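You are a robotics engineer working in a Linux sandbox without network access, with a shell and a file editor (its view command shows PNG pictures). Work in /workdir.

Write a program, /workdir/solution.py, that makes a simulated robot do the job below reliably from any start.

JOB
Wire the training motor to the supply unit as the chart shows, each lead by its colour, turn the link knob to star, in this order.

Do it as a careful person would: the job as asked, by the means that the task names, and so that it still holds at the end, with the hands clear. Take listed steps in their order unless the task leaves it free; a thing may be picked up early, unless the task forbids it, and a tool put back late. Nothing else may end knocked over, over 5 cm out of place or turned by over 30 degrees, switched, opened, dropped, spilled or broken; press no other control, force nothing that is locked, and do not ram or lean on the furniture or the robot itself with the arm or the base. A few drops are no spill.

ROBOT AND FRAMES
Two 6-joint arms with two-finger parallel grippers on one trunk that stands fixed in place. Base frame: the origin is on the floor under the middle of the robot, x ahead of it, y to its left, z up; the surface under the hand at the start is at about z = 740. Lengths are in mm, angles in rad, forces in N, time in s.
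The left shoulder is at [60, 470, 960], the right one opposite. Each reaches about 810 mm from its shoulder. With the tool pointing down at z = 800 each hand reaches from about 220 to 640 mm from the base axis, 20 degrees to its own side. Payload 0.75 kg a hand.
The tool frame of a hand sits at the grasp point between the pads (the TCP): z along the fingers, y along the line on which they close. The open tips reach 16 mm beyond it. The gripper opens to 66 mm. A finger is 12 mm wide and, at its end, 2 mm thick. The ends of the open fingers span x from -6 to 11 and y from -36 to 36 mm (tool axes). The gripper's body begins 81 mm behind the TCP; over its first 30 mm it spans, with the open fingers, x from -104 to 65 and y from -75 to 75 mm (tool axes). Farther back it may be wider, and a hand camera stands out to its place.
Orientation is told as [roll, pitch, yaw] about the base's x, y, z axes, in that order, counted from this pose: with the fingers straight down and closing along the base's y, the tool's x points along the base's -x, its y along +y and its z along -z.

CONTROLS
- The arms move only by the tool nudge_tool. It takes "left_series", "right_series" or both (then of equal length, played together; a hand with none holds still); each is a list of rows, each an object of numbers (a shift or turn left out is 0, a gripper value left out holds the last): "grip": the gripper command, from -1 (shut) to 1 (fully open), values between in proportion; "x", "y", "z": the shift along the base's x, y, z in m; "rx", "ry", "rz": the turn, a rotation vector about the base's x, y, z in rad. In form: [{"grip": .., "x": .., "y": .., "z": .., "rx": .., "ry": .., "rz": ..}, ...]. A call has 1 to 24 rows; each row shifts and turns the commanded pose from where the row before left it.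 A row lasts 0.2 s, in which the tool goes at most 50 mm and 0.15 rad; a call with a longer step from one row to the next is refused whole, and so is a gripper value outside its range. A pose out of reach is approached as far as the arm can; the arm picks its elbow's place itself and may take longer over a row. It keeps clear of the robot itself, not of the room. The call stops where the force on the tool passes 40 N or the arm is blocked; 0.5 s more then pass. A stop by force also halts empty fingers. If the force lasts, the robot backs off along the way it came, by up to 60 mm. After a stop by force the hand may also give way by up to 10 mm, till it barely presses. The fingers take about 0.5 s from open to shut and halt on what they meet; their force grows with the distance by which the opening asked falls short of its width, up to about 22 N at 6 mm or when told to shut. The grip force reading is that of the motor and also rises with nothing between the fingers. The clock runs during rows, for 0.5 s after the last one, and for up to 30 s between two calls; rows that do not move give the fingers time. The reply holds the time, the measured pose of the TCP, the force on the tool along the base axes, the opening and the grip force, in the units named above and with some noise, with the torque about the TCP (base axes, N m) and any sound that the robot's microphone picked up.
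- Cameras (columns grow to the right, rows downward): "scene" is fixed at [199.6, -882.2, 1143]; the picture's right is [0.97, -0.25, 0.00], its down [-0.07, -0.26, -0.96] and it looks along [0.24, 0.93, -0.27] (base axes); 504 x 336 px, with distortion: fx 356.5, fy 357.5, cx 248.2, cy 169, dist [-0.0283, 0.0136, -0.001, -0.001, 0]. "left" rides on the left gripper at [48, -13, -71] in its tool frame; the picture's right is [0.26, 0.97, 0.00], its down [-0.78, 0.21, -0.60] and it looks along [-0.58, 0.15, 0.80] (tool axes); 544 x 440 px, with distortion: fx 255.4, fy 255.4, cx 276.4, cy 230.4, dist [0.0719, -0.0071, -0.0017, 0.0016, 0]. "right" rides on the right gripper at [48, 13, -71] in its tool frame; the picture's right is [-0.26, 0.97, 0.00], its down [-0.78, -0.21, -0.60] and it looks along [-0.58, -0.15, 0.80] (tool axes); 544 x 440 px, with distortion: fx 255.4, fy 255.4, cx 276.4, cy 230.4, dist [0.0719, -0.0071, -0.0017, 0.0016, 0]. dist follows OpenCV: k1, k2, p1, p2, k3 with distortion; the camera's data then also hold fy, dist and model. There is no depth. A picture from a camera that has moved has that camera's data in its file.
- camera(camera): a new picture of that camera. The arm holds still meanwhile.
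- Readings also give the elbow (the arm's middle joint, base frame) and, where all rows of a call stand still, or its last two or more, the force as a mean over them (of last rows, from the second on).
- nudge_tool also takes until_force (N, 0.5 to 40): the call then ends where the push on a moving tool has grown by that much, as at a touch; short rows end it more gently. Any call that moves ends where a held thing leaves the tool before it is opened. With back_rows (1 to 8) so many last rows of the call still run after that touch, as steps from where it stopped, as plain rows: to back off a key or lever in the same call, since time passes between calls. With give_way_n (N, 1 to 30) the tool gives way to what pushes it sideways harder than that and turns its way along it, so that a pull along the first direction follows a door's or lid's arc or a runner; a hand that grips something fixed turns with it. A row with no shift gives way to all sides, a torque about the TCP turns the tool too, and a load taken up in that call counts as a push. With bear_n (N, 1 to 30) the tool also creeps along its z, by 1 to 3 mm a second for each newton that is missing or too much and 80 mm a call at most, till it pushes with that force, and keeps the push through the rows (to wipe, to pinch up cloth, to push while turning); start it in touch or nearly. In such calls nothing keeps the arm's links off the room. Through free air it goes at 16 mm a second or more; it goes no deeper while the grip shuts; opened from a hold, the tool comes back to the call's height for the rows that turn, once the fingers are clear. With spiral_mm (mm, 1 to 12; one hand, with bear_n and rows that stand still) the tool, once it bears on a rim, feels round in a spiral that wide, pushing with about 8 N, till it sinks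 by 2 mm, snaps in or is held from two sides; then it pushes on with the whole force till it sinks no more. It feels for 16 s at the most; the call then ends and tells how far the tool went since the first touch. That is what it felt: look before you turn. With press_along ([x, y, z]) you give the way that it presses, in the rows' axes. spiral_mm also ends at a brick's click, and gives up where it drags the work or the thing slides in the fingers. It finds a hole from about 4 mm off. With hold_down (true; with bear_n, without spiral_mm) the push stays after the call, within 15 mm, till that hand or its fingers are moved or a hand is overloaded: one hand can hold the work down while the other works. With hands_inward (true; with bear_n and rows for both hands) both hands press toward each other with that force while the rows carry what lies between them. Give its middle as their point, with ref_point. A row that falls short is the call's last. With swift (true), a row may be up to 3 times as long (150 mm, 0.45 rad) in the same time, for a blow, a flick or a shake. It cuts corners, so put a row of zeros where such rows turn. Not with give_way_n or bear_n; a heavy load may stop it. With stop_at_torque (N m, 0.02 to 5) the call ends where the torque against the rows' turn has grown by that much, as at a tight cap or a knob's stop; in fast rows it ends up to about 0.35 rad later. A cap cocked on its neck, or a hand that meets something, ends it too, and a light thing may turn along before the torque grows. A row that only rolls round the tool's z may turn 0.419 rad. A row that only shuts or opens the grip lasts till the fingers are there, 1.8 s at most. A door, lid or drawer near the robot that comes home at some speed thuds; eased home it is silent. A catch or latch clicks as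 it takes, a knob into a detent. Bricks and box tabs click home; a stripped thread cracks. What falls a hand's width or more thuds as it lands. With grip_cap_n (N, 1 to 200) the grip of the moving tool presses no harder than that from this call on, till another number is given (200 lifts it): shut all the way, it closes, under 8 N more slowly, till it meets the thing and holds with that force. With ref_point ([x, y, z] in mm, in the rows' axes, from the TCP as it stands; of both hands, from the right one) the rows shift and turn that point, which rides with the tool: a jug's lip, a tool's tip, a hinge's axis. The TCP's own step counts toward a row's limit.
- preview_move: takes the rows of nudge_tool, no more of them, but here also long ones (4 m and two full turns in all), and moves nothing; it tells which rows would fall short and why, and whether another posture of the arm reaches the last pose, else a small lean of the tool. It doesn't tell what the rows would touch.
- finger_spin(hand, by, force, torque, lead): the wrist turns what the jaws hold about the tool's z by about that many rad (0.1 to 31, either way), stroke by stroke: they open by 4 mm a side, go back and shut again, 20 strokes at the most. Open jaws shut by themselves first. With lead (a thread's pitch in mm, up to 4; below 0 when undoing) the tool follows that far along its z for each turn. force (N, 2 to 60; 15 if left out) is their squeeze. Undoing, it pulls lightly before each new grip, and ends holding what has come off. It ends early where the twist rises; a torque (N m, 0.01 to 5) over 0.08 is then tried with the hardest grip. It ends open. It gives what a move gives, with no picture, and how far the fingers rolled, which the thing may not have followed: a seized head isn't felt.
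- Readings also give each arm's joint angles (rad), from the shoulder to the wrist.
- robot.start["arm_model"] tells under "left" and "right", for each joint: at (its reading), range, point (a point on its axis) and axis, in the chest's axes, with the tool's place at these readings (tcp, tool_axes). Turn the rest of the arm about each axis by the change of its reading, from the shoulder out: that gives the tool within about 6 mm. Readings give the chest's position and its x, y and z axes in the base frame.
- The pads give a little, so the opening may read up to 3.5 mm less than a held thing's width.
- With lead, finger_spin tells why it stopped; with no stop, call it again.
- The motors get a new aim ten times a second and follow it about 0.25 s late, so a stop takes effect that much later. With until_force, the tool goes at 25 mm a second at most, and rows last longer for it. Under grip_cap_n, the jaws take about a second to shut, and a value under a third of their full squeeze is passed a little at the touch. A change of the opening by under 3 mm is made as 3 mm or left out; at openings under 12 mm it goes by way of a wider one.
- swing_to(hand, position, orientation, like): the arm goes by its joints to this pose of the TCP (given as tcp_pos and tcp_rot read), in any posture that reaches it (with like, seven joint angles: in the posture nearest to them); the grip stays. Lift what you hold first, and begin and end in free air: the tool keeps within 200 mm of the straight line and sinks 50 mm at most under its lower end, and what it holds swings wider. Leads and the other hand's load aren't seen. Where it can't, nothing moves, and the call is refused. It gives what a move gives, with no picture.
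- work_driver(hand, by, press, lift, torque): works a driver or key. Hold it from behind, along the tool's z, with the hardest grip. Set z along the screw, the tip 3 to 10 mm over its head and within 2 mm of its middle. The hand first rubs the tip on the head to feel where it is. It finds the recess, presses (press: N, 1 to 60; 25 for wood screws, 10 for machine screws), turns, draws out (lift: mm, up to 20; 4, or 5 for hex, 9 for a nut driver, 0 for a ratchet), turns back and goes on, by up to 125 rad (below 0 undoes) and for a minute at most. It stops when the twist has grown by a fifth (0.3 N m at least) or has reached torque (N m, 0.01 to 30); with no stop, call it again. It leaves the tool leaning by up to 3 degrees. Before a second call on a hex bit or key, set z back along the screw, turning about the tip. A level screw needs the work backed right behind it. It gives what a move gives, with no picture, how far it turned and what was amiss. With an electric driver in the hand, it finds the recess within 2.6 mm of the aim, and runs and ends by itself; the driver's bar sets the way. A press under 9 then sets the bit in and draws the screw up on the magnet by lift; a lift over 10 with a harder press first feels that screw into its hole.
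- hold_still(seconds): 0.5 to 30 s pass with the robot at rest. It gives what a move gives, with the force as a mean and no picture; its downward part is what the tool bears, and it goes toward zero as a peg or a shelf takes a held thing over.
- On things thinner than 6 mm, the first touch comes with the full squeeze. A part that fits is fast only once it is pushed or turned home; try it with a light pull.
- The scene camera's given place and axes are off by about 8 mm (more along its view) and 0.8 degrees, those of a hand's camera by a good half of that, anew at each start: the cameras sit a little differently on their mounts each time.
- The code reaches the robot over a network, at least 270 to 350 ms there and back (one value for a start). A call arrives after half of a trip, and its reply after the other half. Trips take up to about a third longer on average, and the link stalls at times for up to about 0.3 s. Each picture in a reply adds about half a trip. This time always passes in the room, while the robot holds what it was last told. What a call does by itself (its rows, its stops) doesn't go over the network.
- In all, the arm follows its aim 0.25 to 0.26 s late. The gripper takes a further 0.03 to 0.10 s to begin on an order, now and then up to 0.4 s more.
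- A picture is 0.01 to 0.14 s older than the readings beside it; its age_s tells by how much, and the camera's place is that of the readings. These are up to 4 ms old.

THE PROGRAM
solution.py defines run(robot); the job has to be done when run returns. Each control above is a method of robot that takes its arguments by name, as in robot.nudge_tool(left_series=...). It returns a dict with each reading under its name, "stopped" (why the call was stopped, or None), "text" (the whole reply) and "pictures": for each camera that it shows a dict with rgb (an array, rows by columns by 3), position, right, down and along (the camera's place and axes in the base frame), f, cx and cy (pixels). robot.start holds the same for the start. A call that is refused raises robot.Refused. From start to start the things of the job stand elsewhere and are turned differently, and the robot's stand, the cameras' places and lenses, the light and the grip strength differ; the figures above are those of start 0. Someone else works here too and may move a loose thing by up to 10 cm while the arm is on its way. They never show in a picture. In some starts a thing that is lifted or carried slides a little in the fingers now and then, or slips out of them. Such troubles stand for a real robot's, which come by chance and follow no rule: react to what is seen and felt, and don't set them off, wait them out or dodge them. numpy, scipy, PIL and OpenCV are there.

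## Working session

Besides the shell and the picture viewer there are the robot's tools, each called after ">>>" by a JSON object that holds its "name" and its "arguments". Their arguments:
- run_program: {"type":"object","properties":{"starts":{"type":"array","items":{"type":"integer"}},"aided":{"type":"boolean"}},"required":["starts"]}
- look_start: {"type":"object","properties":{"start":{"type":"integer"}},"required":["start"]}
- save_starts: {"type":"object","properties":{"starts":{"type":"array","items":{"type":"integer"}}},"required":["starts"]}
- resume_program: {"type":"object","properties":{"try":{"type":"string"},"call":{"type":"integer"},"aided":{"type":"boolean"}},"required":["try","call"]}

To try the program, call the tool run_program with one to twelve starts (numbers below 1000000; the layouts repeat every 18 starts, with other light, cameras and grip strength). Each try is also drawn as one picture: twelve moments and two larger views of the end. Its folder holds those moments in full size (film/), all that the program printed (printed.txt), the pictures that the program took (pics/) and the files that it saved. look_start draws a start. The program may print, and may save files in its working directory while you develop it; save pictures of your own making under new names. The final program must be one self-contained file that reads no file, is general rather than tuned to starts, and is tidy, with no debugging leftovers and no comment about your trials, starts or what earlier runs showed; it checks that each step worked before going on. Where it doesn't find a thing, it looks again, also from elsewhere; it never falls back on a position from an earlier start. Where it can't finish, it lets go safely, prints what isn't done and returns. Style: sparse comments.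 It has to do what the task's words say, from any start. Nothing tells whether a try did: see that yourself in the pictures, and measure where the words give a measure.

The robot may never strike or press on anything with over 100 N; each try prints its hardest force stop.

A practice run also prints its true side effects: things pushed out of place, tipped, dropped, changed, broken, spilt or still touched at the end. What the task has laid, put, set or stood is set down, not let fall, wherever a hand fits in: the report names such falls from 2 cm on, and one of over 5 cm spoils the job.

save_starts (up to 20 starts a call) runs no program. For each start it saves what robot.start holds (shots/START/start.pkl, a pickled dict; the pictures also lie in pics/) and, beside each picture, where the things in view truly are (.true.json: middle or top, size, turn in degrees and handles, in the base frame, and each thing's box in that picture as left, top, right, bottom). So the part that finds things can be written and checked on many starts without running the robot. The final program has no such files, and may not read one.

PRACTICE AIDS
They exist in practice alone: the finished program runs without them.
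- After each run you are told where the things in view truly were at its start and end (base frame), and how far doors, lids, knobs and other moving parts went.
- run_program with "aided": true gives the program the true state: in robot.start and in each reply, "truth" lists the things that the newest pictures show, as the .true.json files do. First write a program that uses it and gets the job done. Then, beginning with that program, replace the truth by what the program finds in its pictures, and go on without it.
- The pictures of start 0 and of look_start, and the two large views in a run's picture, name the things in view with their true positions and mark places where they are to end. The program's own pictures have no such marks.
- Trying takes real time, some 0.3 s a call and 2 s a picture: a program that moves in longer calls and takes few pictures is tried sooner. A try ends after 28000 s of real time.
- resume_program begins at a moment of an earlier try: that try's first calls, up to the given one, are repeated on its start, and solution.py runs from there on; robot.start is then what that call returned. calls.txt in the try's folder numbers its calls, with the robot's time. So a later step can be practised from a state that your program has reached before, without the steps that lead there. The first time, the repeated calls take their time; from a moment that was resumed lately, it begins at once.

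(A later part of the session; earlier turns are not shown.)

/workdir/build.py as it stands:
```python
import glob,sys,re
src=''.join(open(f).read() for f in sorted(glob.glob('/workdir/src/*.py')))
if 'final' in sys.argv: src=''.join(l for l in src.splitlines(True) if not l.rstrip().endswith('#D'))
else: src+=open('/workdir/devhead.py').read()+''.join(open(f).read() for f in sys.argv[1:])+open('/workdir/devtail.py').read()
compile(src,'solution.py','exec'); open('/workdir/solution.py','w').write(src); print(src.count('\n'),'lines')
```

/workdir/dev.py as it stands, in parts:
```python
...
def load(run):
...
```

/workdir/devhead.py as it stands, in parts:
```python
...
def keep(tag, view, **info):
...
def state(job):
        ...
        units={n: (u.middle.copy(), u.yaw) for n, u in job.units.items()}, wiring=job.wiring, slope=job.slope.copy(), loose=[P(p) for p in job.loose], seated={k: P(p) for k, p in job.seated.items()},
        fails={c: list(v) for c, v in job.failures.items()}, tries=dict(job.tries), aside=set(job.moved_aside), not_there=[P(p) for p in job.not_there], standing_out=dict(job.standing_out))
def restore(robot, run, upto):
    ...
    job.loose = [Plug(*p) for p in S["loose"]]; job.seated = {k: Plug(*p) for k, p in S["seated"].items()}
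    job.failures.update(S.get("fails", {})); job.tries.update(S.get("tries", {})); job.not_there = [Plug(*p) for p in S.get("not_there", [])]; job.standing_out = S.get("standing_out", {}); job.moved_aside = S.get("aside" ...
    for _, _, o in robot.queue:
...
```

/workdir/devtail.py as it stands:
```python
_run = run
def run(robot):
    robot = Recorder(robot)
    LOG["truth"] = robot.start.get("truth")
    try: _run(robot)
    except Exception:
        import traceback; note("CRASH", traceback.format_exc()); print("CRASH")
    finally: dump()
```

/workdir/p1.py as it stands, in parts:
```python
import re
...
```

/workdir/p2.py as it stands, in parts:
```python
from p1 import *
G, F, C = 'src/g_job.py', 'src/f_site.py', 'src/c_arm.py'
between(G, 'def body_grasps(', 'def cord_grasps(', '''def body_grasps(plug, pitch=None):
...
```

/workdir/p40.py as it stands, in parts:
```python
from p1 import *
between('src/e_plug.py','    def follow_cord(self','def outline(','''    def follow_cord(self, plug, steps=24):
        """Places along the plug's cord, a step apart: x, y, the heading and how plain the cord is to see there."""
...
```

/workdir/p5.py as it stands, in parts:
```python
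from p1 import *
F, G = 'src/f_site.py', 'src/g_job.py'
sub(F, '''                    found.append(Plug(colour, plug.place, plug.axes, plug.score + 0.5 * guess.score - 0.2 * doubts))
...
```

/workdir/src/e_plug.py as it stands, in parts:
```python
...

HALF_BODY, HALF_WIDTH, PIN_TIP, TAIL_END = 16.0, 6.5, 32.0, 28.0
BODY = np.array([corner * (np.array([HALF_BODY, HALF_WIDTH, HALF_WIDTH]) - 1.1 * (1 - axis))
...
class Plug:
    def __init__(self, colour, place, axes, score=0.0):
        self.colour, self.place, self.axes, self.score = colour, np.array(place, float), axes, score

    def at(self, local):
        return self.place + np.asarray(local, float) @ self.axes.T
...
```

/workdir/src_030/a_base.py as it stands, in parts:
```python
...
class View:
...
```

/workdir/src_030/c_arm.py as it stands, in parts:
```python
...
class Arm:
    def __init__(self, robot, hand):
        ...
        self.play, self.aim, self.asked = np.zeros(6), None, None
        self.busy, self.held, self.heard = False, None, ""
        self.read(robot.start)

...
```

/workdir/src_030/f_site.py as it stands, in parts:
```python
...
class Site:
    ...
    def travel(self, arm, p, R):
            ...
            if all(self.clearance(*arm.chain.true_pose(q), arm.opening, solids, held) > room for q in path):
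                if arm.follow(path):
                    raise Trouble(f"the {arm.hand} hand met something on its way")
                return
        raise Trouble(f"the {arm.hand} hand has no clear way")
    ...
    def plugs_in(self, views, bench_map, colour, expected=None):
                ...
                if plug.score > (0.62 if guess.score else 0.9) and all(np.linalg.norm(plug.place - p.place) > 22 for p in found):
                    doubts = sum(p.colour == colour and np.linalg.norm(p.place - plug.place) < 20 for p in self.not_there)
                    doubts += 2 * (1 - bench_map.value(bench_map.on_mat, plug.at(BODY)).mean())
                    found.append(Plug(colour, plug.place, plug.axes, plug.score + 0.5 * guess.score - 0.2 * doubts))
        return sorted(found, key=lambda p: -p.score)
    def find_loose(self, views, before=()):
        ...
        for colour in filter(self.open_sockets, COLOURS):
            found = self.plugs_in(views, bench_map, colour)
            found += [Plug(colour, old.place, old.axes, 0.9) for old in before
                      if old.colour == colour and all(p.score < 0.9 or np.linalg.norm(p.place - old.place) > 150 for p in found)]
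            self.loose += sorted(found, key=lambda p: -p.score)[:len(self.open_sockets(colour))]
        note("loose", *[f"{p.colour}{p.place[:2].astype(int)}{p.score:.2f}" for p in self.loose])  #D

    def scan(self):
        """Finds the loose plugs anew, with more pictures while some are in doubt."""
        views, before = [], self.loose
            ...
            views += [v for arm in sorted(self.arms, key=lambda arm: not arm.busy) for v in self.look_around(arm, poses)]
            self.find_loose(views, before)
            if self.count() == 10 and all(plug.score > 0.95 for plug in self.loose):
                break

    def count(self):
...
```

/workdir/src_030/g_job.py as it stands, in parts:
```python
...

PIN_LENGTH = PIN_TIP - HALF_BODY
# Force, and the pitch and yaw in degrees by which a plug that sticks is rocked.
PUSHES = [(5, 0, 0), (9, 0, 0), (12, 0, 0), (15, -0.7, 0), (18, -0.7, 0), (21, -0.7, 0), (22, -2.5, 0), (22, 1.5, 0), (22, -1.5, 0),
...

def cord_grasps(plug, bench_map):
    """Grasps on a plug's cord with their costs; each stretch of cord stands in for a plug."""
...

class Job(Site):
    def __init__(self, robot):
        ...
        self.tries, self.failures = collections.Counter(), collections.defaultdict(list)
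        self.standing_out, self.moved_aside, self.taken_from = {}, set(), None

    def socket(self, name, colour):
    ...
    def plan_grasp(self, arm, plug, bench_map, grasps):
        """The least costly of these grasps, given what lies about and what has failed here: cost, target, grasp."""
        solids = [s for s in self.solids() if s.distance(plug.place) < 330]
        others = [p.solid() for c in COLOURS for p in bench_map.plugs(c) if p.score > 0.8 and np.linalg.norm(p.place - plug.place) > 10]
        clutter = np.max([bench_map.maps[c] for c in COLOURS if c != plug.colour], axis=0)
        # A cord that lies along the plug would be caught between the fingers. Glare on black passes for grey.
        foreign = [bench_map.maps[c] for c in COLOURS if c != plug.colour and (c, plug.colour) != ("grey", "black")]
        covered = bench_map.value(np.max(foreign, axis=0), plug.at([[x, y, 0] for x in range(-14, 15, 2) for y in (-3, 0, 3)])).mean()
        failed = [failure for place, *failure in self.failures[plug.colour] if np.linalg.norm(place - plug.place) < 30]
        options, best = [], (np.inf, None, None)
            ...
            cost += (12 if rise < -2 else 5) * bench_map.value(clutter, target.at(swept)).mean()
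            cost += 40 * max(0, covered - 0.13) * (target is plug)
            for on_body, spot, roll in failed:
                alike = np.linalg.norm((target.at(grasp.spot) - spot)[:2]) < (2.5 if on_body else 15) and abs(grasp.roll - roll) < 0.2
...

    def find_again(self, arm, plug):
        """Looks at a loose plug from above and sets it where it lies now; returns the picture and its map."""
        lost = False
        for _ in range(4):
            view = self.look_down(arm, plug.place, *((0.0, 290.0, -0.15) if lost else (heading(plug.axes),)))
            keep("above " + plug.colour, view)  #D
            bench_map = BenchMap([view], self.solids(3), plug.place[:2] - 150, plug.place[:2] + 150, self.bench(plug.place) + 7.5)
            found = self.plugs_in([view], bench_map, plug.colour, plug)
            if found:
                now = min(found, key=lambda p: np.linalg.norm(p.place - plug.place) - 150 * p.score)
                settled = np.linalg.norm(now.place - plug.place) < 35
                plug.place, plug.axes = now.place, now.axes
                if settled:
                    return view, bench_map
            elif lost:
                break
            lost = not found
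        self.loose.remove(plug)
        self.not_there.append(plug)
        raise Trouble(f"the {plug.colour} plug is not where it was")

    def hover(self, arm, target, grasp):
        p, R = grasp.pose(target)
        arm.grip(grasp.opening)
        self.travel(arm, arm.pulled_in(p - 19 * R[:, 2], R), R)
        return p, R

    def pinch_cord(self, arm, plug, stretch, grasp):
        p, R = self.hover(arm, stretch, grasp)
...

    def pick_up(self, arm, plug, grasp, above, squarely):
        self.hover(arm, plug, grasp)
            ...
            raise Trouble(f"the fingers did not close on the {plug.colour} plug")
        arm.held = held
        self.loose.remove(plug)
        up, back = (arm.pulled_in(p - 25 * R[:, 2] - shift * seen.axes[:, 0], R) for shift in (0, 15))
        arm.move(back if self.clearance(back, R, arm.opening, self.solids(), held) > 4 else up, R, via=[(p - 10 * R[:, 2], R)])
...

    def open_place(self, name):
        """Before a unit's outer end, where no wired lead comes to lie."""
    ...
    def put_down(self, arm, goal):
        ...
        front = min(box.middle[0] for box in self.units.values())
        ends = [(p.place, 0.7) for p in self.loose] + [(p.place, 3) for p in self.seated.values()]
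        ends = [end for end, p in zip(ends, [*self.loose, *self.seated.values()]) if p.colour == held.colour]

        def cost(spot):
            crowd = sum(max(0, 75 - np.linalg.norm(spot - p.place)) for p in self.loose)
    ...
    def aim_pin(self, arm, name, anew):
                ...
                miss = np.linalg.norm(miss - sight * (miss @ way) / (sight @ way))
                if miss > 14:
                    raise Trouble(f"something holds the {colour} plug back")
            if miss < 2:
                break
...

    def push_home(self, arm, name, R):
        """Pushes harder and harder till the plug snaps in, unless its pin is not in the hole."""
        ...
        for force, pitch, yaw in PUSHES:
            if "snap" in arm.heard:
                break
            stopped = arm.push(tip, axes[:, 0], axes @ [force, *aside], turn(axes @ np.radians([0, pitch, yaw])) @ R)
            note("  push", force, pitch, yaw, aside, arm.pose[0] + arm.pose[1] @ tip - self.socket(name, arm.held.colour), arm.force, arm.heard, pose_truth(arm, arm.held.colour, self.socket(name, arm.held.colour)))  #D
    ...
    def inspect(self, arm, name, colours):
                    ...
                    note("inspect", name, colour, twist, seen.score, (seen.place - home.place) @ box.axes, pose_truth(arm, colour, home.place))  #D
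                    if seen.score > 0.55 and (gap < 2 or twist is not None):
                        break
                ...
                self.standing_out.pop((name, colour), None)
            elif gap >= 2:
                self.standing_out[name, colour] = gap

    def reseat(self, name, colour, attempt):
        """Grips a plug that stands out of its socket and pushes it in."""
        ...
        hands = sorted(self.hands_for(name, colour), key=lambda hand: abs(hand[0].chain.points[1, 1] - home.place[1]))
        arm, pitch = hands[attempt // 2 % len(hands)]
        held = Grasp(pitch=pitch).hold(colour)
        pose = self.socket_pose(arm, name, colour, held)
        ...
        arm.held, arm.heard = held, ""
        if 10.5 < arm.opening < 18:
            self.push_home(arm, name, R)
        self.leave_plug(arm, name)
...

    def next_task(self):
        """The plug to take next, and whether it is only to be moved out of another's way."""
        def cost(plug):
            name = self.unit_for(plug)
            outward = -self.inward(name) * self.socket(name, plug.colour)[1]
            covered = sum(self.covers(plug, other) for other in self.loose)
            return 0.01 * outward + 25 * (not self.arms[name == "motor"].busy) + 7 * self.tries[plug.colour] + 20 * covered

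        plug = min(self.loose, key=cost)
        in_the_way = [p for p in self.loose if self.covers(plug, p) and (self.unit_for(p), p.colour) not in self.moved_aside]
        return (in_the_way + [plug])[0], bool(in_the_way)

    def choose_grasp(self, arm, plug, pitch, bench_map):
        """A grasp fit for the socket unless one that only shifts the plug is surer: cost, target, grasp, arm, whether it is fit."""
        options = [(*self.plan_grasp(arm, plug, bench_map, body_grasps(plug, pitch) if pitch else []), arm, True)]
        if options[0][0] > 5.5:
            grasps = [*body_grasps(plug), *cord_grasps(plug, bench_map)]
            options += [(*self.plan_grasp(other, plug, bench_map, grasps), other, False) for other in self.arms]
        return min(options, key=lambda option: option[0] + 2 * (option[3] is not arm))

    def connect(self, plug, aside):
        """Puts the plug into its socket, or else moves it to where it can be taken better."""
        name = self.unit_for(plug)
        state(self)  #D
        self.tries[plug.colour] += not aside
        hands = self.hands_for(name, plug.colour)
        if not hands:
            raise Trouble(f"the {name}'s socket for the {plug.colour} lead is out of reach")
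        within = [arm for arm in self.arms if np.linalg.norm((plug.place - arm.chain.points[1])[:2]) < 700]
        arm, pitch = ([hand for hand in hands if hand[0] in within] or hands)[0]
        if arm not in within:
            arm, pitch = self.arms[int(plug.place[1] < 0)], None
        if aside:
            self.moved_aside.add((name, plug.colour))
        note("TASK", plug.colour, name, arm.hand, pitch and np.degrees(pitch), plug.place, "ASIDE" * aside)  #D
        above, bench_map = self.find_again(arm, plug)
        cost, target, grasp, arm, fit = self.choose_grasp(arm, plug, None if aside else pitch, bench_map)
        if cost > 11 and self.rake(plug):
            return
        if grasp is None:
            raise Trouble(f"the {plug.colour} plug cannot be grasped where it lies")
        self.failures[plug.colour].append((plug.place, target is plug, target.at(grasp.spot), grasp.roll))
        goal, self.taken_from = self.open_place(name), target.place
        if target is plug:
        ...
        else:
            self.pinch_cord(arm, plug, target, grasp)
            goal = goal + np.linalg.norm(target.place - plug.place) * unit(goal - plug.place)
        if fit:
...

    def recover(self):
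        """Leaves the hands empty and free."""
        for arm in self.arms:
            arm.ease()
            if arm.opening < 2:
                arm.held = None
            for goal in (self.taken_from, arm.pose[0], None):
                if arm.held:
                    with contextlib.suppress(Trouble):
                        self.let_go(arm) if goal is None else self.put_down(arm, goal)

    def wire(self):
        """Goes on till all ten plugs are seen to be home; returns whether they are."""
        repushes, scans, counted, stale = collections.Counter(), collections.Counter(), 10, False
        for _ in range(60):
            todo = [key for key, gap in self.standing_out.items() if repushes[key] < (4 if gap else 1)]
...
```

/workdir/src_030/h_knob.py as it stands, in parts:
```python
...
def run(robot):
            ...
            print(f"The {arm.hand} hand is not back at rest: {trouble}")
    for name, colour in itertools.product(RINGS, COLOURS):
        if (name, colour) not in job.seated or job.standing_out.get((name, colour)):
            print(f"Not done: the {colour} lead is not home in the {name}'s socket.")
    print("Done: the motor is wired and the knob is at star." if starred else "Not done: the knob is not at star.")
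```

View /workdir/v/a.png

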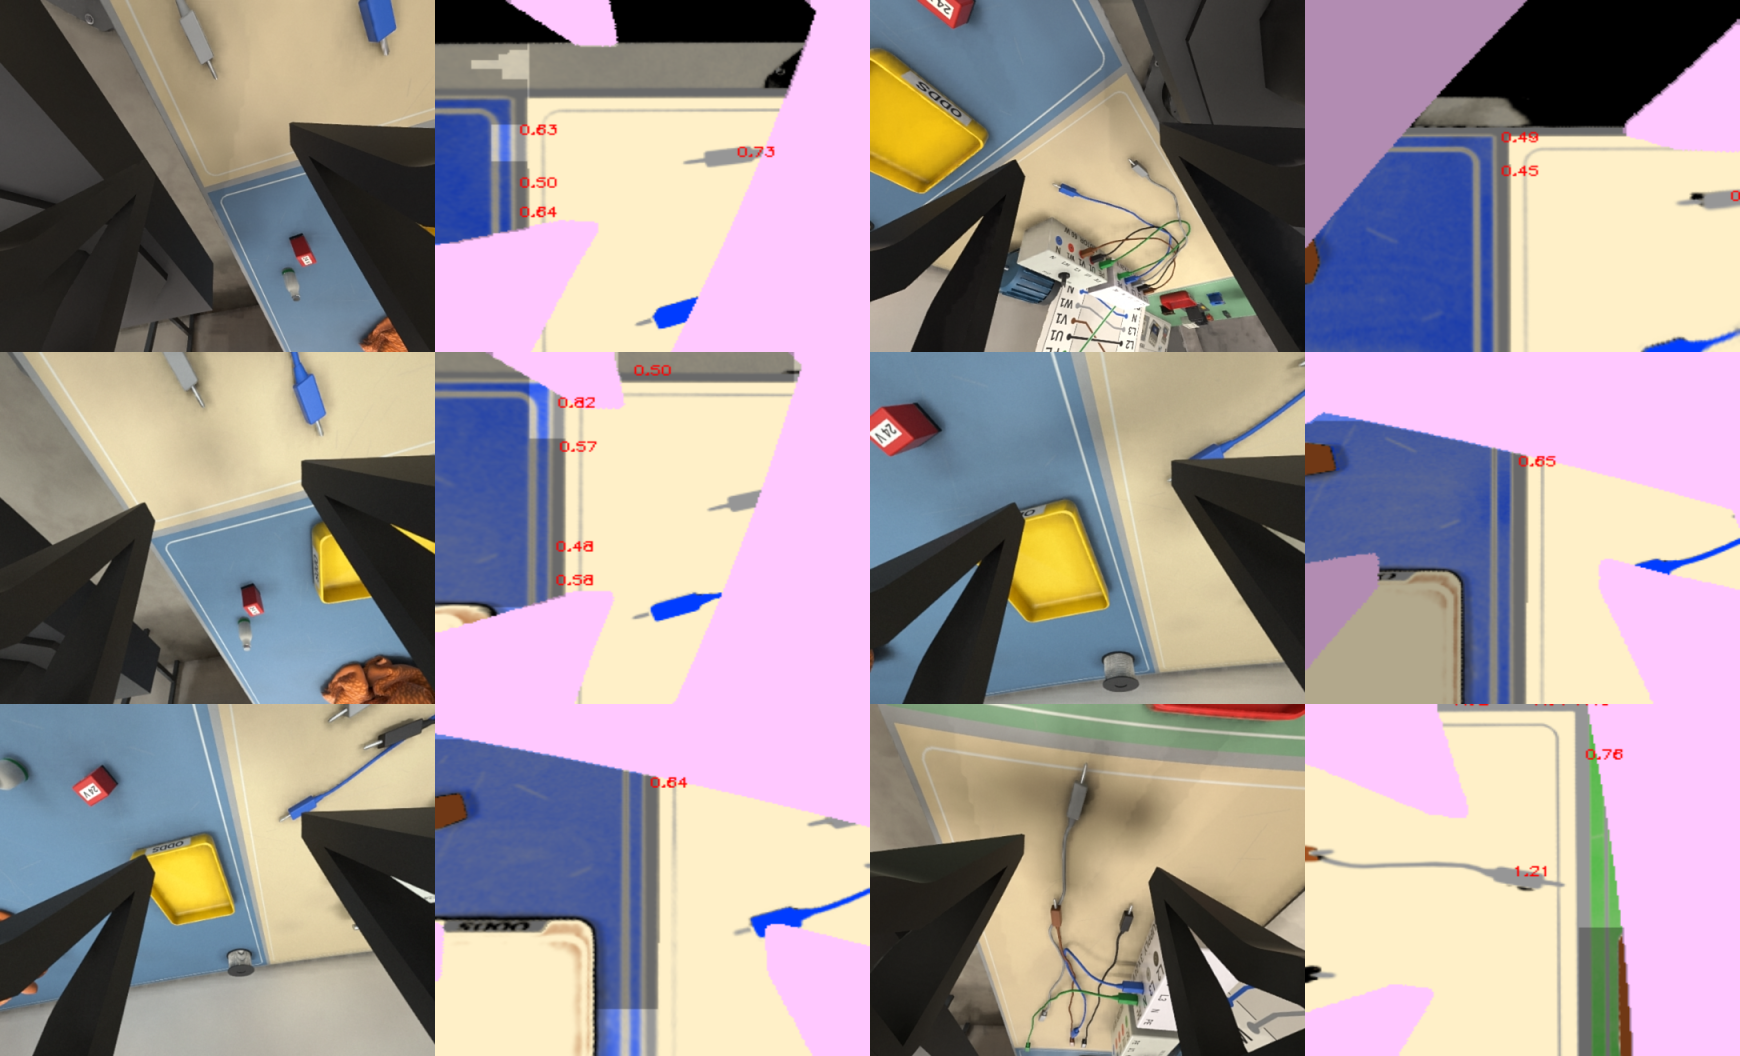

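```bash
cd /workdir && cat > p41.py <<'E'
from p1 import *
G='src/g_job.py'
between(G,'def cord_grasps(','class Job(','''def cord_grasps(stretches, bench_map):
    """Grasps on stretches of cord, given as a colour, a place, a heading and a cost; each stands in for a plug."""
    for colour, spot, angle, cost in stretches:
        for way, tilt, roll in itertools.product((np.pi, 0), np.radians([0, 20]), np.radians([0, 10, -10, 20, -20])):
            stretch = Plug(colour, [*spot, bench_map.height - 5], turn((angle + way) * UP))
            yield cost + 6 * abs(roll) + 2 * tilt + 0.2 * (way == 0), stretch, Grasp(0, 0, -3, tilt, roll, 20)


def stretches_behind(plug, bench_map):
    track = bench_map.follow_cord(plug)
    return [(plug.colour, track[k, :2], track[k - 1:k + 2, 2].mean(), 5.5 + 0.06 * k) for k in range(3, len(track) - 1)
            if track[k - 1:k + 2, 3].min() > 0.3 and track[1:k, 3].mean() > 0.2]


''')
sub(G,"grasps = [*body_grasps(plug), *cord_grasps(plug, bench_map)]","grasps = [*body_grasps(plug), *cord_grasps(stretches_behind(plug, bench_map), bench_map)]")
sub(G,'''        # A cord that lies along the plug would be caught between the fingers. Glare on black passes for grey.
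        foreign = [bench_map.maps[c] for c in COLOURS if c != plug.colour and (c, plug.colour) != ("grey", "black")]
        covered = bench_map.value(np.max(foreign, axis=0), plug.at([[x, y, 0] for x in range(-14, 15, 2) for y in (-3, 0, 3)])).mean()
''','''        # Another cord that lies between the fingers would be caught too.
        foreign = np.max(list(bench_map.foreign(plug.colour).values()), axis=0)
        covered = bench_map.value(foreign, plug.at([[x, y, 0] for x in range(-14, 15, 2) for y in (-3, 0, 3)])).mean()
        between = [[x, y, 0] for x in (-8, -4, 0, 4, 8) for y in range(-11, 12, 2)]
''')
sub(G,"            cost += 40 * max(0, covered - 0.13) * (target is plug)\n","            cost += 40 * (max(0, covered - 0.13) if target is plug else bench_map.value(foreign, target.at(between)).mean())\n")
between(G,'    def find_again(','    def hover(','''    def find_again(self, arm, plug):
        """Looks at a loose plug from above and sets it where it lies now; returns the picture and its map."""
        lost = False
        for _ in range(4):
            aim = (plug.at([-45, 0, 0]), 0.0, 290.0, -0.15) if lost else (plug.at([-16, 0, 0]), heading(plug.axes))
            view = self.look_down(arm, *aim)
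            keep("above " + plug.colour, view)  #D
            middle = plug.at([-40, 0, 0])[:2]
            bench_map = BenchMap([view], self.solids(3), middle - 160, middle + 160, self.bench(plug.place) + 7.5)
            found = [p for p in self.plugs_in([view], bench_map, plug.colour, plug)
                     if lost or p.score > 1 or np.linalg.norm(p.place - plug.place) < 20]
            if found:
                now = min(found, key=lambda p: np.linalg.norm(p.place - plug.place) - 250 * p.score)
                settled = np.linalg.norm(now.place - plug.place) < 35 and not lost
                plug.place, plug.axes = now.place, now.axes
                if settled:
                    return view, bench_map
            elif lost:
                break
            lost = not found
        self.loose.remove(plug)
        self.not_there.append(plug)
        raise Trouble(f"the {plug.colour} plug is not where it was")

''')
E
grep -n "lost" src/g_job.py | head; sed -n '/def wire/,$p' src/g_job.py | head -5
```

```text
135:        lost = False
137:            view = self.look_down(arm, plug.place, *((0.0, 290.0, -0.15) if lost else (heading(plug.axes),)))
147:            elif lost:
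149:            lost = not found
    def wire(self):
        """Goes on till all ten plugs are seen to be home; returns whether they are."""
        repushes, scans, counted, stale = collections.Counter(), collections.Counter(), 10, False
        for _ in range(60):
            todo = [key for key, gap in self.standing_out.items() if repushes[key] < (4 if gap else 1)]
```

```bash
cd /workdir && sed -i 's/ < 35 and not lost/ < 35/' p41.py && cat >> p41.py <<'E'
sub(G,"        solids = [s for s in self.solids() if s.distance(plug.place) < 330]\n","        solids = self.solids()\n")
between(G,'    def pinch_cord(','    def pick_up(','''    def pinch_cord(self, arm, stretch, grasp):
        p, R = self.hover(arm, stretch, grasp)
        keep("cord " + stretch.colour, arm.look())  #D
        for back in (7, 0):
            arm.move(p - back * R[:, 2], R)
        arm.grip(0)
        note("pinched", arm.pose[0] - p, arm.opening, arm.force)  #D
        if not 1 < arm.opening < 8:
            self.let_go(arm)
            raise Trouble(f"the fingers did not close on the {stretch.colour} cord")
        arm.held = in_hand(stretch, *arm.pose)

''')
sub(G,'''        arm.held = held
        self.loose.remove(plug)
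        up, back''','''        arm.held = held
        self.take_up(plug)
        up, back''')
sub(G,'''    def pick_up(''','''    def take_up(self, plug):
        self.loose.remove(plug)
        for other in self.loose:
            other.under.discard(plug.colour)

    def pick_up(''')
sub(G,'''            self.pinch_cord(arm, plug, target, grasp)
''','''            self.pinch_cord(arm, target, grasp)
            self.take_up(plug)
''')
sub(G,'''    def open_place(self''','''    def draw_out(self, colour, bench_map):
        """Drags a lead whose end is nowhere to be seen toward its other end, so that it comes to lie elsewhere."""
        anchor = ([p for p in self.seated.values() if p.colour == colour] or [Plug(colour, self.socket("supply", colour), np.eye(3))])[0]
        runs = [(spot, angle, np.linalg.norm(spot - anchor.place[:2])) for spot, angle in bench_map.clear_cord(colour)]
        stretches = [(colour, spot, angle, 0.02 * abs(run - 320)) for spot, angle, run in runs if 120 < run < LEAD_LENGTH]
        options = [(*self.plan_grasp(arm, anchor, bench_map, cord_grasps(stretches, bench_map)), arm) for arm in self.arms]
        _, stretch, grasp, arm = min(options, key=lambda option: option[0])
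        note("DRAW OUT", colour, len(stretches), stretch and stretch.place)  #D
        if grasp is None:
            raise Trouble(f"the {colour} lead cannot be grasped")
        self.failures[colour].append((anchor.place, False, stretch.place, grasp.roll))
        self.taken_from, way = stretch.place, anchor.at([-140, 0, 0]) - stretch.place
        self.pinch_cord(arm, stretch, grasp)
        self.put_down(arm, stretch.place + way * min(1, 170 / np.linalg.norm(way)))
        self.loose = []

    def open_place(self''')
between(G,"        ends = [(p.place, 0.7)","        def cost(spot)",'''        ends = [(p.place, 0.7 if p in self.loose else 3) for p in (*self.loose, *self.seated.values()) if p.colour == held.colour]

''')
between(G,'    def next_task(','    def choose_grasp(','''    def next_task(self):
        """The plug to take next, and whether it is only to be moved out of another's way."""
        def burden(plug):
            return len(plug.under & {p.colour for p in self.loose})

        def cost(plug):
            name = self.unit_for(plug)
            outward = -self.inward(name) * self.socket(name, plug.colour)[1]
            covered = sum(1 + burden(other) for other in self.loose if self.covers(plug, other))
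            # A plug that has just been handled for the first time lies on top.
            tried = abs(self.tries[plug.colour] - 1)
            return 0.01 * outward + 25 * (not self.arms[name == "motor"].busy) + 7 * tried + 20 * covered + 22 * burden(plug)

        plug = min(self.loose, key=cost)
        in_the_way = [p for p in self.loose if self.covers(plug, p) and (self.unit_for(p), p.colour) not in self.moved_aside]
        return (sorted(in_the_way, key=burden) + [plug])[0], bool(in_the_way)

''')
between(G,'    def connect(','        cost, target, grasp, arm, fit = self.choose_grasp','''    def connect(self, plug, aside):
        """Puts the plug into its socket, or else moves it to where it can be taken better."""
        name = self.unit_for(plug)
        state(self)  #D
        hands = self.hands_for(name, plug.colour)
        if not hands:
            raise Trouble(f"the {name}'s socket for the {plug.colour} lead is out of reach")
        within = [arm for arm in self.arms if np.linalg.norm((plug.place - arm.chain.points[1])[:2]) < 700]
        arm, pitch = ([hand for hand in hands if hand[0] in within] or hands)[0]
        if arm not in within:
            arm, pitch = self.arms[int(plug.place[1] < 0)], None
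        note("TASK", plug.colour, name, arm.hand, pitch and np.degrees(pitch), plug.place, "ASIDE" * aside)  #D
        above, bench_map = self.find_again(arm, plug)
        newly = bench_map.lying_over(plug) - plug.under
        plug.under |= newly
        if newly and self.next_task()[0] is not plug:
            note("DEFER", plug.under)  #D
            return
        if aside:
            self.moved_aside.add((name, plug.colour))
        else:
            self.tries[plug.colour] += 1
''')
between(G,'    def recover(','    def wire(','''    def recover(self):
        """Leaves the hands empty and free."""
        for arm in self.arms:
            arm.ease()
            if arm.opening < 2:
                arm.held = None
            for goal in (self.taken_from, arm.pose[0]):
                if arm.held:
                    with contextlib.suppress(Trouble):
                        self.put_down(arm, goal)
            if arm.held:
                with contextlib.suppress(Trouble):
                    self.let_go(arm)

''')
between(G,'    def wire(',None,'''    def to_push_again(self):
        return [key for key, gap in self.standing_out.items() if self.pushed_again[key] < (4 if gap >= LOOSE_GAP else 1)]

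    def unfinished(self):
        """The sockets whose plugs are not home."""
        return [key for key in itertools.product(RINGS, COLOURS) if key not in self.seated or self.standing_out.get(key, 0) >= LOOSE_GAP]

    def wire(self):
        """Goes on till all ten plugs are seen to be home; returns whether they are."""
        scans, counted, stale = collections.Counter(), 10, False
        for _ in range(70):
            try:
                if self.to_push_again():
                    self.reseat(*self.to_push_again()[0])
                elif len(self.seated) == 10:
                    self.standing_out = {}
                    for name in sorted(RINGS, key=lambda name: not self.arms[name == "motor"].busy):
                        self.inspect(self.arms[name == "motor"], name, sorted(COLOURS, key=lambda c: abs(self.wiring[c][name] - 2.1)))
                    if len(self.seated) == 10 and not self.to_push_again():
                        return not self.unfinished()
                elif not self.loose and scans[len(self.seated)] >= 7:
                    break
                elif (not self.loose or self.count() < counted
                      or stale and not self.arms[self.unit_for(self.next_task()[0]) == "motor"].busy):
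                    scans[len(self.seated)] += 1
                    bench_map = self.scan()
                    counted, stale, missing = self.count(), False, list(filter(self.open_sockets, COLOURS))
                    if not self.loose:
                        self.draw_out(missing[scans[len(self.seated)] % len(missing)], bench_map)
                else:
                    stale = True
                    self.connect(*self.next_task())
            except Trouble as trouble:
                print(f"Trying anew: {trouble}.")
                note("TROUBLE", trouble)  #D
                self.recover()
        return False
''')
sub(G,"        self.standing_out, self.moved_aside, self.taken_from = {}, set(), None\n","        self.standing_out, self.pushed_again, self.moved_aside, self.taken_from = {}, collections.Counter(), set(), None\n")
sub(G,"PIN_LENGTH = PIN_TIP - HALF_BODY\n","PIN_LENGTH, LOOSE_GAP = PIN_TIP - HALF_BODY, 2.0\n")
sub(G,"    def push_home(self, arm, name, R):","    def push_home(self, arm, name, R, hardest=30):")
sub(G,'''            if "snap" in arm.heard:
                break
            stopped = arm.push''','''            if "snap" in arm.heard or force > hardest:
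                break
            stopped = arm.push''')
sub(G,"(gap < 2 or twist is not None)","(gap < LOOSE_GAP or twist is not None)")
sub(G,"            elif gap >= 2:\n","            elif gap >= (0.4 if any(hand.tugged for hand in self.arms) else LOOSE_GAP):\n")
sub(G,"def reseat(self, name, colour, attempt):","def reseat(self, name, colour):")
sub(G,"        arm, pitch = hands[attempt // 2 % len(hands)]\n","        arm, pitch = hands[self.pushed_again[name, colour] // 2 % len(hands)]\n        self.pushed_again[name, colour] += 1\n")
sub(G,'''        if 10.5 < arm.opening < 18:
            self.push_home(arm, name, R)''','''        if 10.5 < arm.opening < 18:
            self.push_home(arm, name, R, 18 if 0 < gap < LOOSE_GAP else 30)''')
sub(G,'''                if miss > 14:
''','''                if miss > 14:
                    arm.tugged = True
''')
sub('src/c_arm.py','self.busy, self.held, self.heard = False, None, ""','self.busy, self.tugged, self.held, self.heard = False, False, None, ""')
F='src/f_site.py'
sub(F,'''                if arm.follow(path):
''','''                if arm.follow(path):
                    arm.tugged = True
''')
sub(F,'''                    doubts = sum(p.colour == colour and np.linalg.norm(p.place - plug.place) < 20 for p in self.not_there)
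                    doubts += 2 * (1 - bench_map.value(bench_map.on_mat, plug.at(BODY)).mean())
                    found.append(Plug(colour, plug.place, plug.axes, plug.score + 0.5 * guess.score - 0.2 * doubts))''','''                    doubt = sum(0.3 for p in self.not_there if p.colour == colour and np.linalg.norm(p.place - plug.place) < 20)
                    doubt += 0.4 * (1 - bench_map.value(bench_map.on_mat, plug.at(BODY)).mean())
                    found.append(Plug(colour, plug.place, plug.axes, plug.score + 0.5 * guess.score - doubt))''')
sub(F,'''            found = self.plugs_in(views, bench_map, colour)
            found +=''','''            wired = [p.place for p in self.seated.values() if p.colour == colour]
            found = [p for p in self.plugs_in(views, bench_map, colour)
                     if p.score > 0.8 and all(np.linalg.norm(p.place - end) < LEAD_LENGTH for end in wired)]
            found +=''')
sub(F,'''for p in self.loose])  #D
''','''for p in self.loose])  #D
        return bench_map
''')
sub(F,'''            self.find_loose(views, before)
            if self.count() == 10 and all(plug.score > 0.95 for plug in self.loose):
                break
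''','''            bench_map = self.find_loose(views, before)
            if self.count() == 10 and all(plug.score > 0.95 for plug in self.loose):
                break
        return bench_map
''')
sub(F,'"""Finds the loose plugs anew, with more pictures while some are in doubt."""','"""Finds the loose plugs anew, with more pictures while some are in doubt; returns the map."""')
sub('src/e_plug.py',"HALF_BODY, HALF_WIDTH, PIN_TIP, TAIL_END = 16.0, 6.5, 32.0, 28.0","HALF_BODY, HALF_WIDTH, PIN_TIP, TAIL_END, LEAD_LENGTH = 16.0, 6.5, 32.0, 28.0, 550.0")
sub('src/e_plug.py',"np.array(place, float), axes, score\n","np.array(place, float), axes, score\n        self.under = set()\n")
sub('src/h_knob.py','''    for name, colour in itertools.product(RINGS, COLOURS):
        if (name, colour) not in job.seated or job.standing_out.get((name, colour)):
            print(f"Not done: the {colour} lead is not home in the {name}'s socket.")''','''    for name, colour in job.unfinished():
        print(f"Not done: the {colour} lead is not home in the {name}'s socket.")''')
E
python p41.py && python build.py && cat mkexp.py && python - <<'E'
import pickle,glob,numpy as np
# lead lengths between plug centres in the start layouts
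import json
m=0
for f in glob.glob('/workdir/runs/030_start*/log.pkl'):
    T=pickle.load(open(f,'rb'))['truth']
    for c in ('brown','black','grey','blue','green'):
        P=[np.array(t['centre']) for t in T if t['name']==c+' plug']
        if len(P)==2: m=max(m,np.linalg.norm(P[0]-P[1]))
print(m)
E
grep -h "loose" runs/030_start*/log.txt | head -0
```

```text
2025 lines
import sys,os
run,call=sys.argv[1:3]; pre=sys.argv[3] if len(sys.argv)>3 else 'pass'
open('exp_r.py','w').write(f'''
def run(robot):
    job = restore(robot, "{run}", {call}); {pre}
    note("WIRED", job.wire())
''')
os.system('python build.py exp_r.py')
525.0152378741021
```

```bash
cd /workdir && cat > p42.py <<'E'
from p1 import *
G='src/g_job.py'
sub(G,'''            view = self.look_down(arm, *aim)
''','''            try:
                view = self.look_down(arm, *aim)
            except Trouble:
                break
''')
sub(G,'plug is not where it was','plug is not seen where it was')
E
python p42.py && python mkexp.py 030_start22 359
```

```text
2032 lines
```

>>> {"name": "resume_program", "arguments": {"try": "030_start22", "call": 359, "aided": true}}

```text
start 22: the program ran to its end; ended at 927 s after 147 calls; force stops 0; side effects: none; picture: runs/031_start22/film.png
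truly, at the start (base frame, mm): brown lead middle [416.0, -166.0, 744.0]; brown plug middle [366.0, 86.0, 746.0], turned 103.0 degrees; brown plug middle [411.0, -426.0, 746.0], turned 114.0 degrees; black lead middle [431.0, -71.0, 744.0]; black plug middle [446.0, 187.0, 746.0], turned 150.0 degrees; black plug middle [431.0, -332.0, 746.0], turned 8.0 degrees; grey lead middle [252.0, -171.0, 743.0]; grey plug middle [235.0, 91.0, 746.0], turned 54.0 degrees; grey plug middle [271.0, -432.0, 746.0], turned 50.0 degrees; blue lead middle [365.0, -46.0, 743.0]; blue plug middle [348.0, 216.0, 746.0], turned 72.0 degrees; blue plug middle [384.0, -307.0, 746.0], turned 72.0 degrees; green lead middle [305.0, -126.0, 743.0]; green plug middle [275.0, 134.0, 746.0], turned 139.0 degrees; green plug middle [335.0, -387.0, 746.0], turned 118.0 degrees; link knob middle [532.0, -220.0, 830.0], turned to -45.0 degrees (shut -45.0, open 45.0)
truly, at the end (base frame, mm): brown lead middle [369.0, -68.0, 760.0]; brown plug middle [472.0, 110.0, 788.0], turned -72.0 degrees; brown plug middle [472.0, -220.0, 788.0], turned -90.0 degrees; black lead middle [363.0, -68.0, 760.0]; black plug middle [472.0, 70.0, 788.0], turned 114.0 degrees; black plug middle [472.0, -180.0, 788.0], turned -90.0 degrees; grey lead middle [351.0, -118.0, 762.0]; grey plug middle [472.0, 30.0, 788.0], turned -81.0 degrees; grey plug middle [472.0, -260.0, 788.0], turned 173.0 degrees; blue lead middle [353.0, -152.0, 760.0]; blue plug middle [472.0, -10.0, 788.0], turned -89.0 degrees; blue plug middle [472.0, -300.0, 788.0], turned -116.0 degrees; green lead middle [336.0, -82.0, 764.0]; green plug middle [472.0, -50.0, 788.0], turned -90.0 degrees; green plug middle [471.0, -140.0, 788.0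], turned 82.0 degrees; link knob middle [532.0, -220.0, 830.0], turned to -45.0 degrees (shut -45.0, open 45.0)
truly, parts that move: link knob turns from -45 (shut) to 45 (open) degrees: -45 at the start, -45 to -45 on the way, -45 at the end
Trying anew: the black plug is not seen where it was.
Trying anew: the black plug sits badly in the fingers.
```

```bash
cd /workdir && grep -vE "view .* survey|push|  in " runs/031_start22/log.txt | cut -c1-200
```

```text
[359] TASK black motor right 15.0 [ 289.71 -274.28  748.56] 
[362] view 0 above black
[364] view 1 above black
[364] TROUBLE the black plug is not seen where it was
[385] loose
[402] loose
[419] loose
[419] grasp left 0.0 5.23 (array([ 351.25, -128.75,  742.97]), array([ 0,  0, -3]), array([20., 20.]), 20)
[419] grasp right 0.0 2.44 (array([ 351.25, -128.75,  742.97]), array([ 0,  0, -3]), array([0., 0.]), 20)
[419] DRAW OUT black 54 [ 351.25 -128.75  742.97]
[425] view 28 cord black
[428] pinched [ 0.38  2.41 -0.55] 2.2 [-4.9 -4.6  3.3]
[430] put down [331.65  22.97 747.1 ] 2.2
[456] loose black[ 316 -163]1.47
[456] TASK black motor right 15.0 [ 316.94 -163.35  746.36] 
[459] view 39 above black
[459] grasp right 0.15 4.67 (True, array([-4. ,  0. , -1.2]), array([15.,  0.]), 26)
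[462] view 40 near black
[462] near [ 317.2  -165.17  745.55] 5.0 [-0.02 -3.97] 0.94 0.91 T[ 325 -168  747] e[-4.4 -4.4 -1.5]
[466]   down [1.6  1.69 1.46] [ 0.7 -3.8  7. ]
[467] shut 11.9 [ 1.79 -0.   16.93] 15.03 T[ 332 -171  752] e[-6.5  0.9 -6.4]
[470] view 41 held black
[470] hold 11.9 0.4 [ 4.89 -0.3   5.62] 1.47 T[ 428 -172  789] e[-3.  -4.6 -1.3]
[470] TROUBLE the black plug sits badly in the fingers
[472] put down [ 310.13 -176.08  747.61] 11.9
[474] TASK black motor right 15.0 [ 310.13 -176.08  747.61] 
[477] view 42 above black
[477] grasp right 0.0 5.57 (True, array([-4. ,  0. , -1.2]), array([15.,  0.]), 26)
[477] grasp left 0.0 inf None
[477] grasp right 0.0 5.68 (array([ 272.59, -171.23,  743.07]), array([ 0,  0, -3]), array([0., 0.]), 20)
[480] view 43 near black
[480] near [ 314.42 -177.57  751.78] 11.24 [ 8.7  -1.81] 0.99 1.0 T[ 325 -175  754] e[-2.7 -3.4 -1. ]
[484]   down [-0.    0.42  0.38] [-2.8 -5.   3.3]
[485] shut 11.9 [-1.19 -0.   15.42] 15.05 T[ 326 -175  754] e[-3.7 -3.  -1. ]
[488] view 44 held black
[488] hold 11.9 0.98 [ 0.36 -0.32  0.94] 0.64 T[ 436 -176  787] e[-3.5 -4.5 -0.2]
[488] ring [0.   0.11 0.27] roll -0.0 425.84
[500] SEATED motor black T[ 472 -180  788] t91
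[503] view 45 seat brown
[503] inspect motor brown 0 0.99 [1.16 0.27 0.03] T[ 472 -220  788] t91
[503] inspect motor grey None 0.94 [ 1.12 -0.05 -0.06] T[ 472 -260  788] t90
[503] inspect motor black None 0.77 [ 1.38  0.19 -0.22] T[ 472 -180  788] t91
[503] inspect motor blue None 1.0 [ 1.25  0.01 -0.07] T[ 472 -300  788] t90
[503] inspect motor green None 1.0 [0.36 0.08 0.22] T[ 471 -140  788] t90
[506] view 46 seat grey
[506] inspect supply grey 0 0.97 [ 1.32 -0.04 -0.13] T[472  30 788] t90
[506] inspect supply blue None 0.99 [ 1.45 -0.25  0.06] T[472 -10 788] t90
[506] inspect supply black None 0.75 [ 1.29  0.38 -0.07] T[472  70 788] t90
[506] inspect supply green None 1.0 [ 1.32 -0.08  0.08] T[472 -50 788] t90
[506] inspect supply brown None 0.99 [ 0.76 -0.1   0.04] T[472 110 788] t90
[506] WIRED True
```

View /workdir/runs/031_start22/film.png

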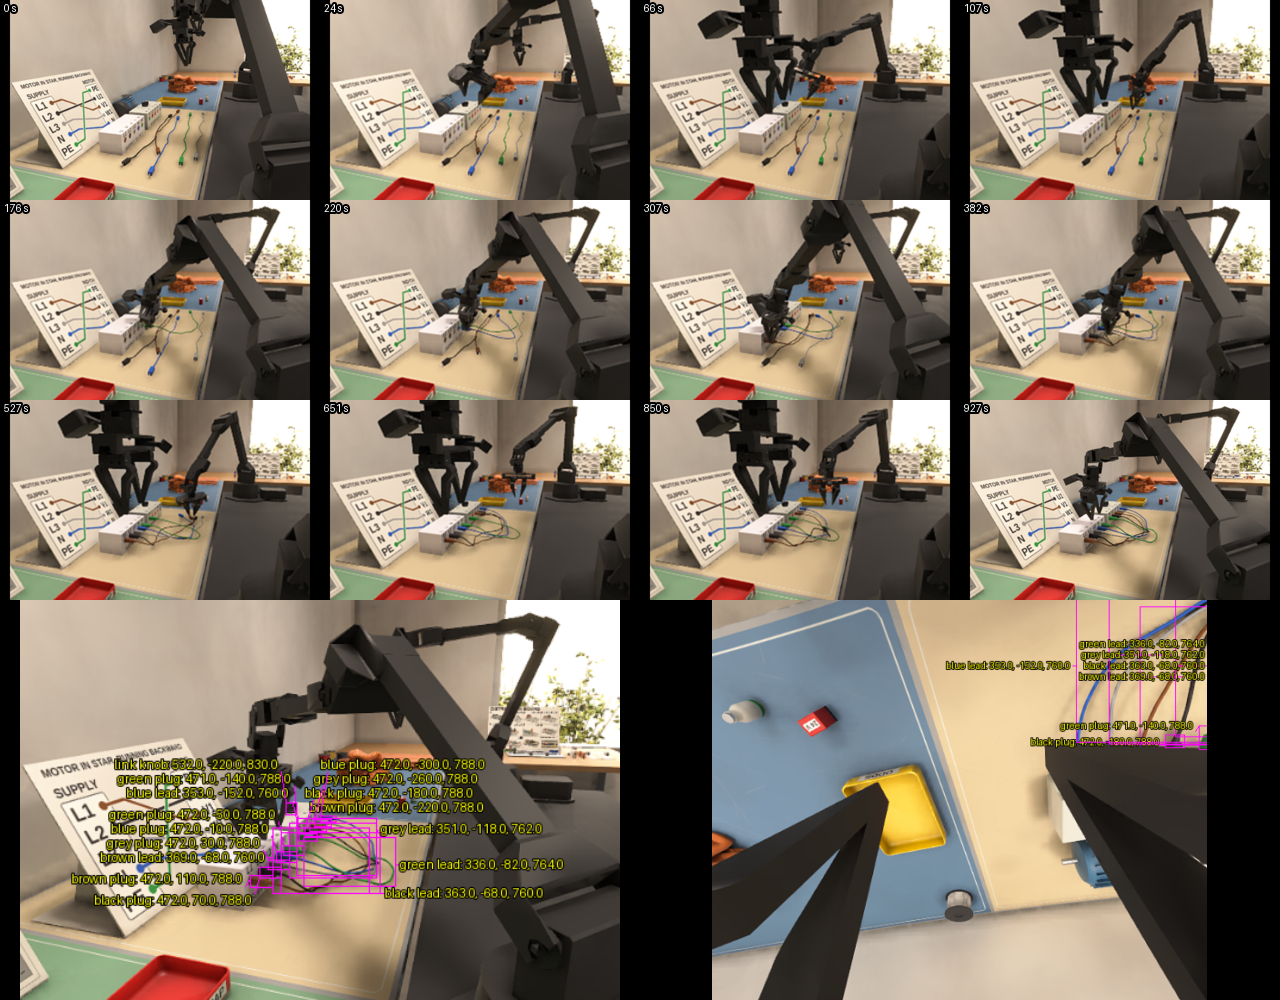

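```bash
cd /workdir && sed -i 's/aside=set(job.moved_aside), /aside=set(job.moved_aside), under=[set(p.under) for p in job.loose], /' devhead.py && sed -i 's/^    job.failures.update(S.get("fails", {}));/    for p, u in zip(job.loose, S.get("under", [])): p.under = u\n    job.failures.update(S.get("fails", {}));/' devhead.py && python build.py
```

```text
2029 lines
```

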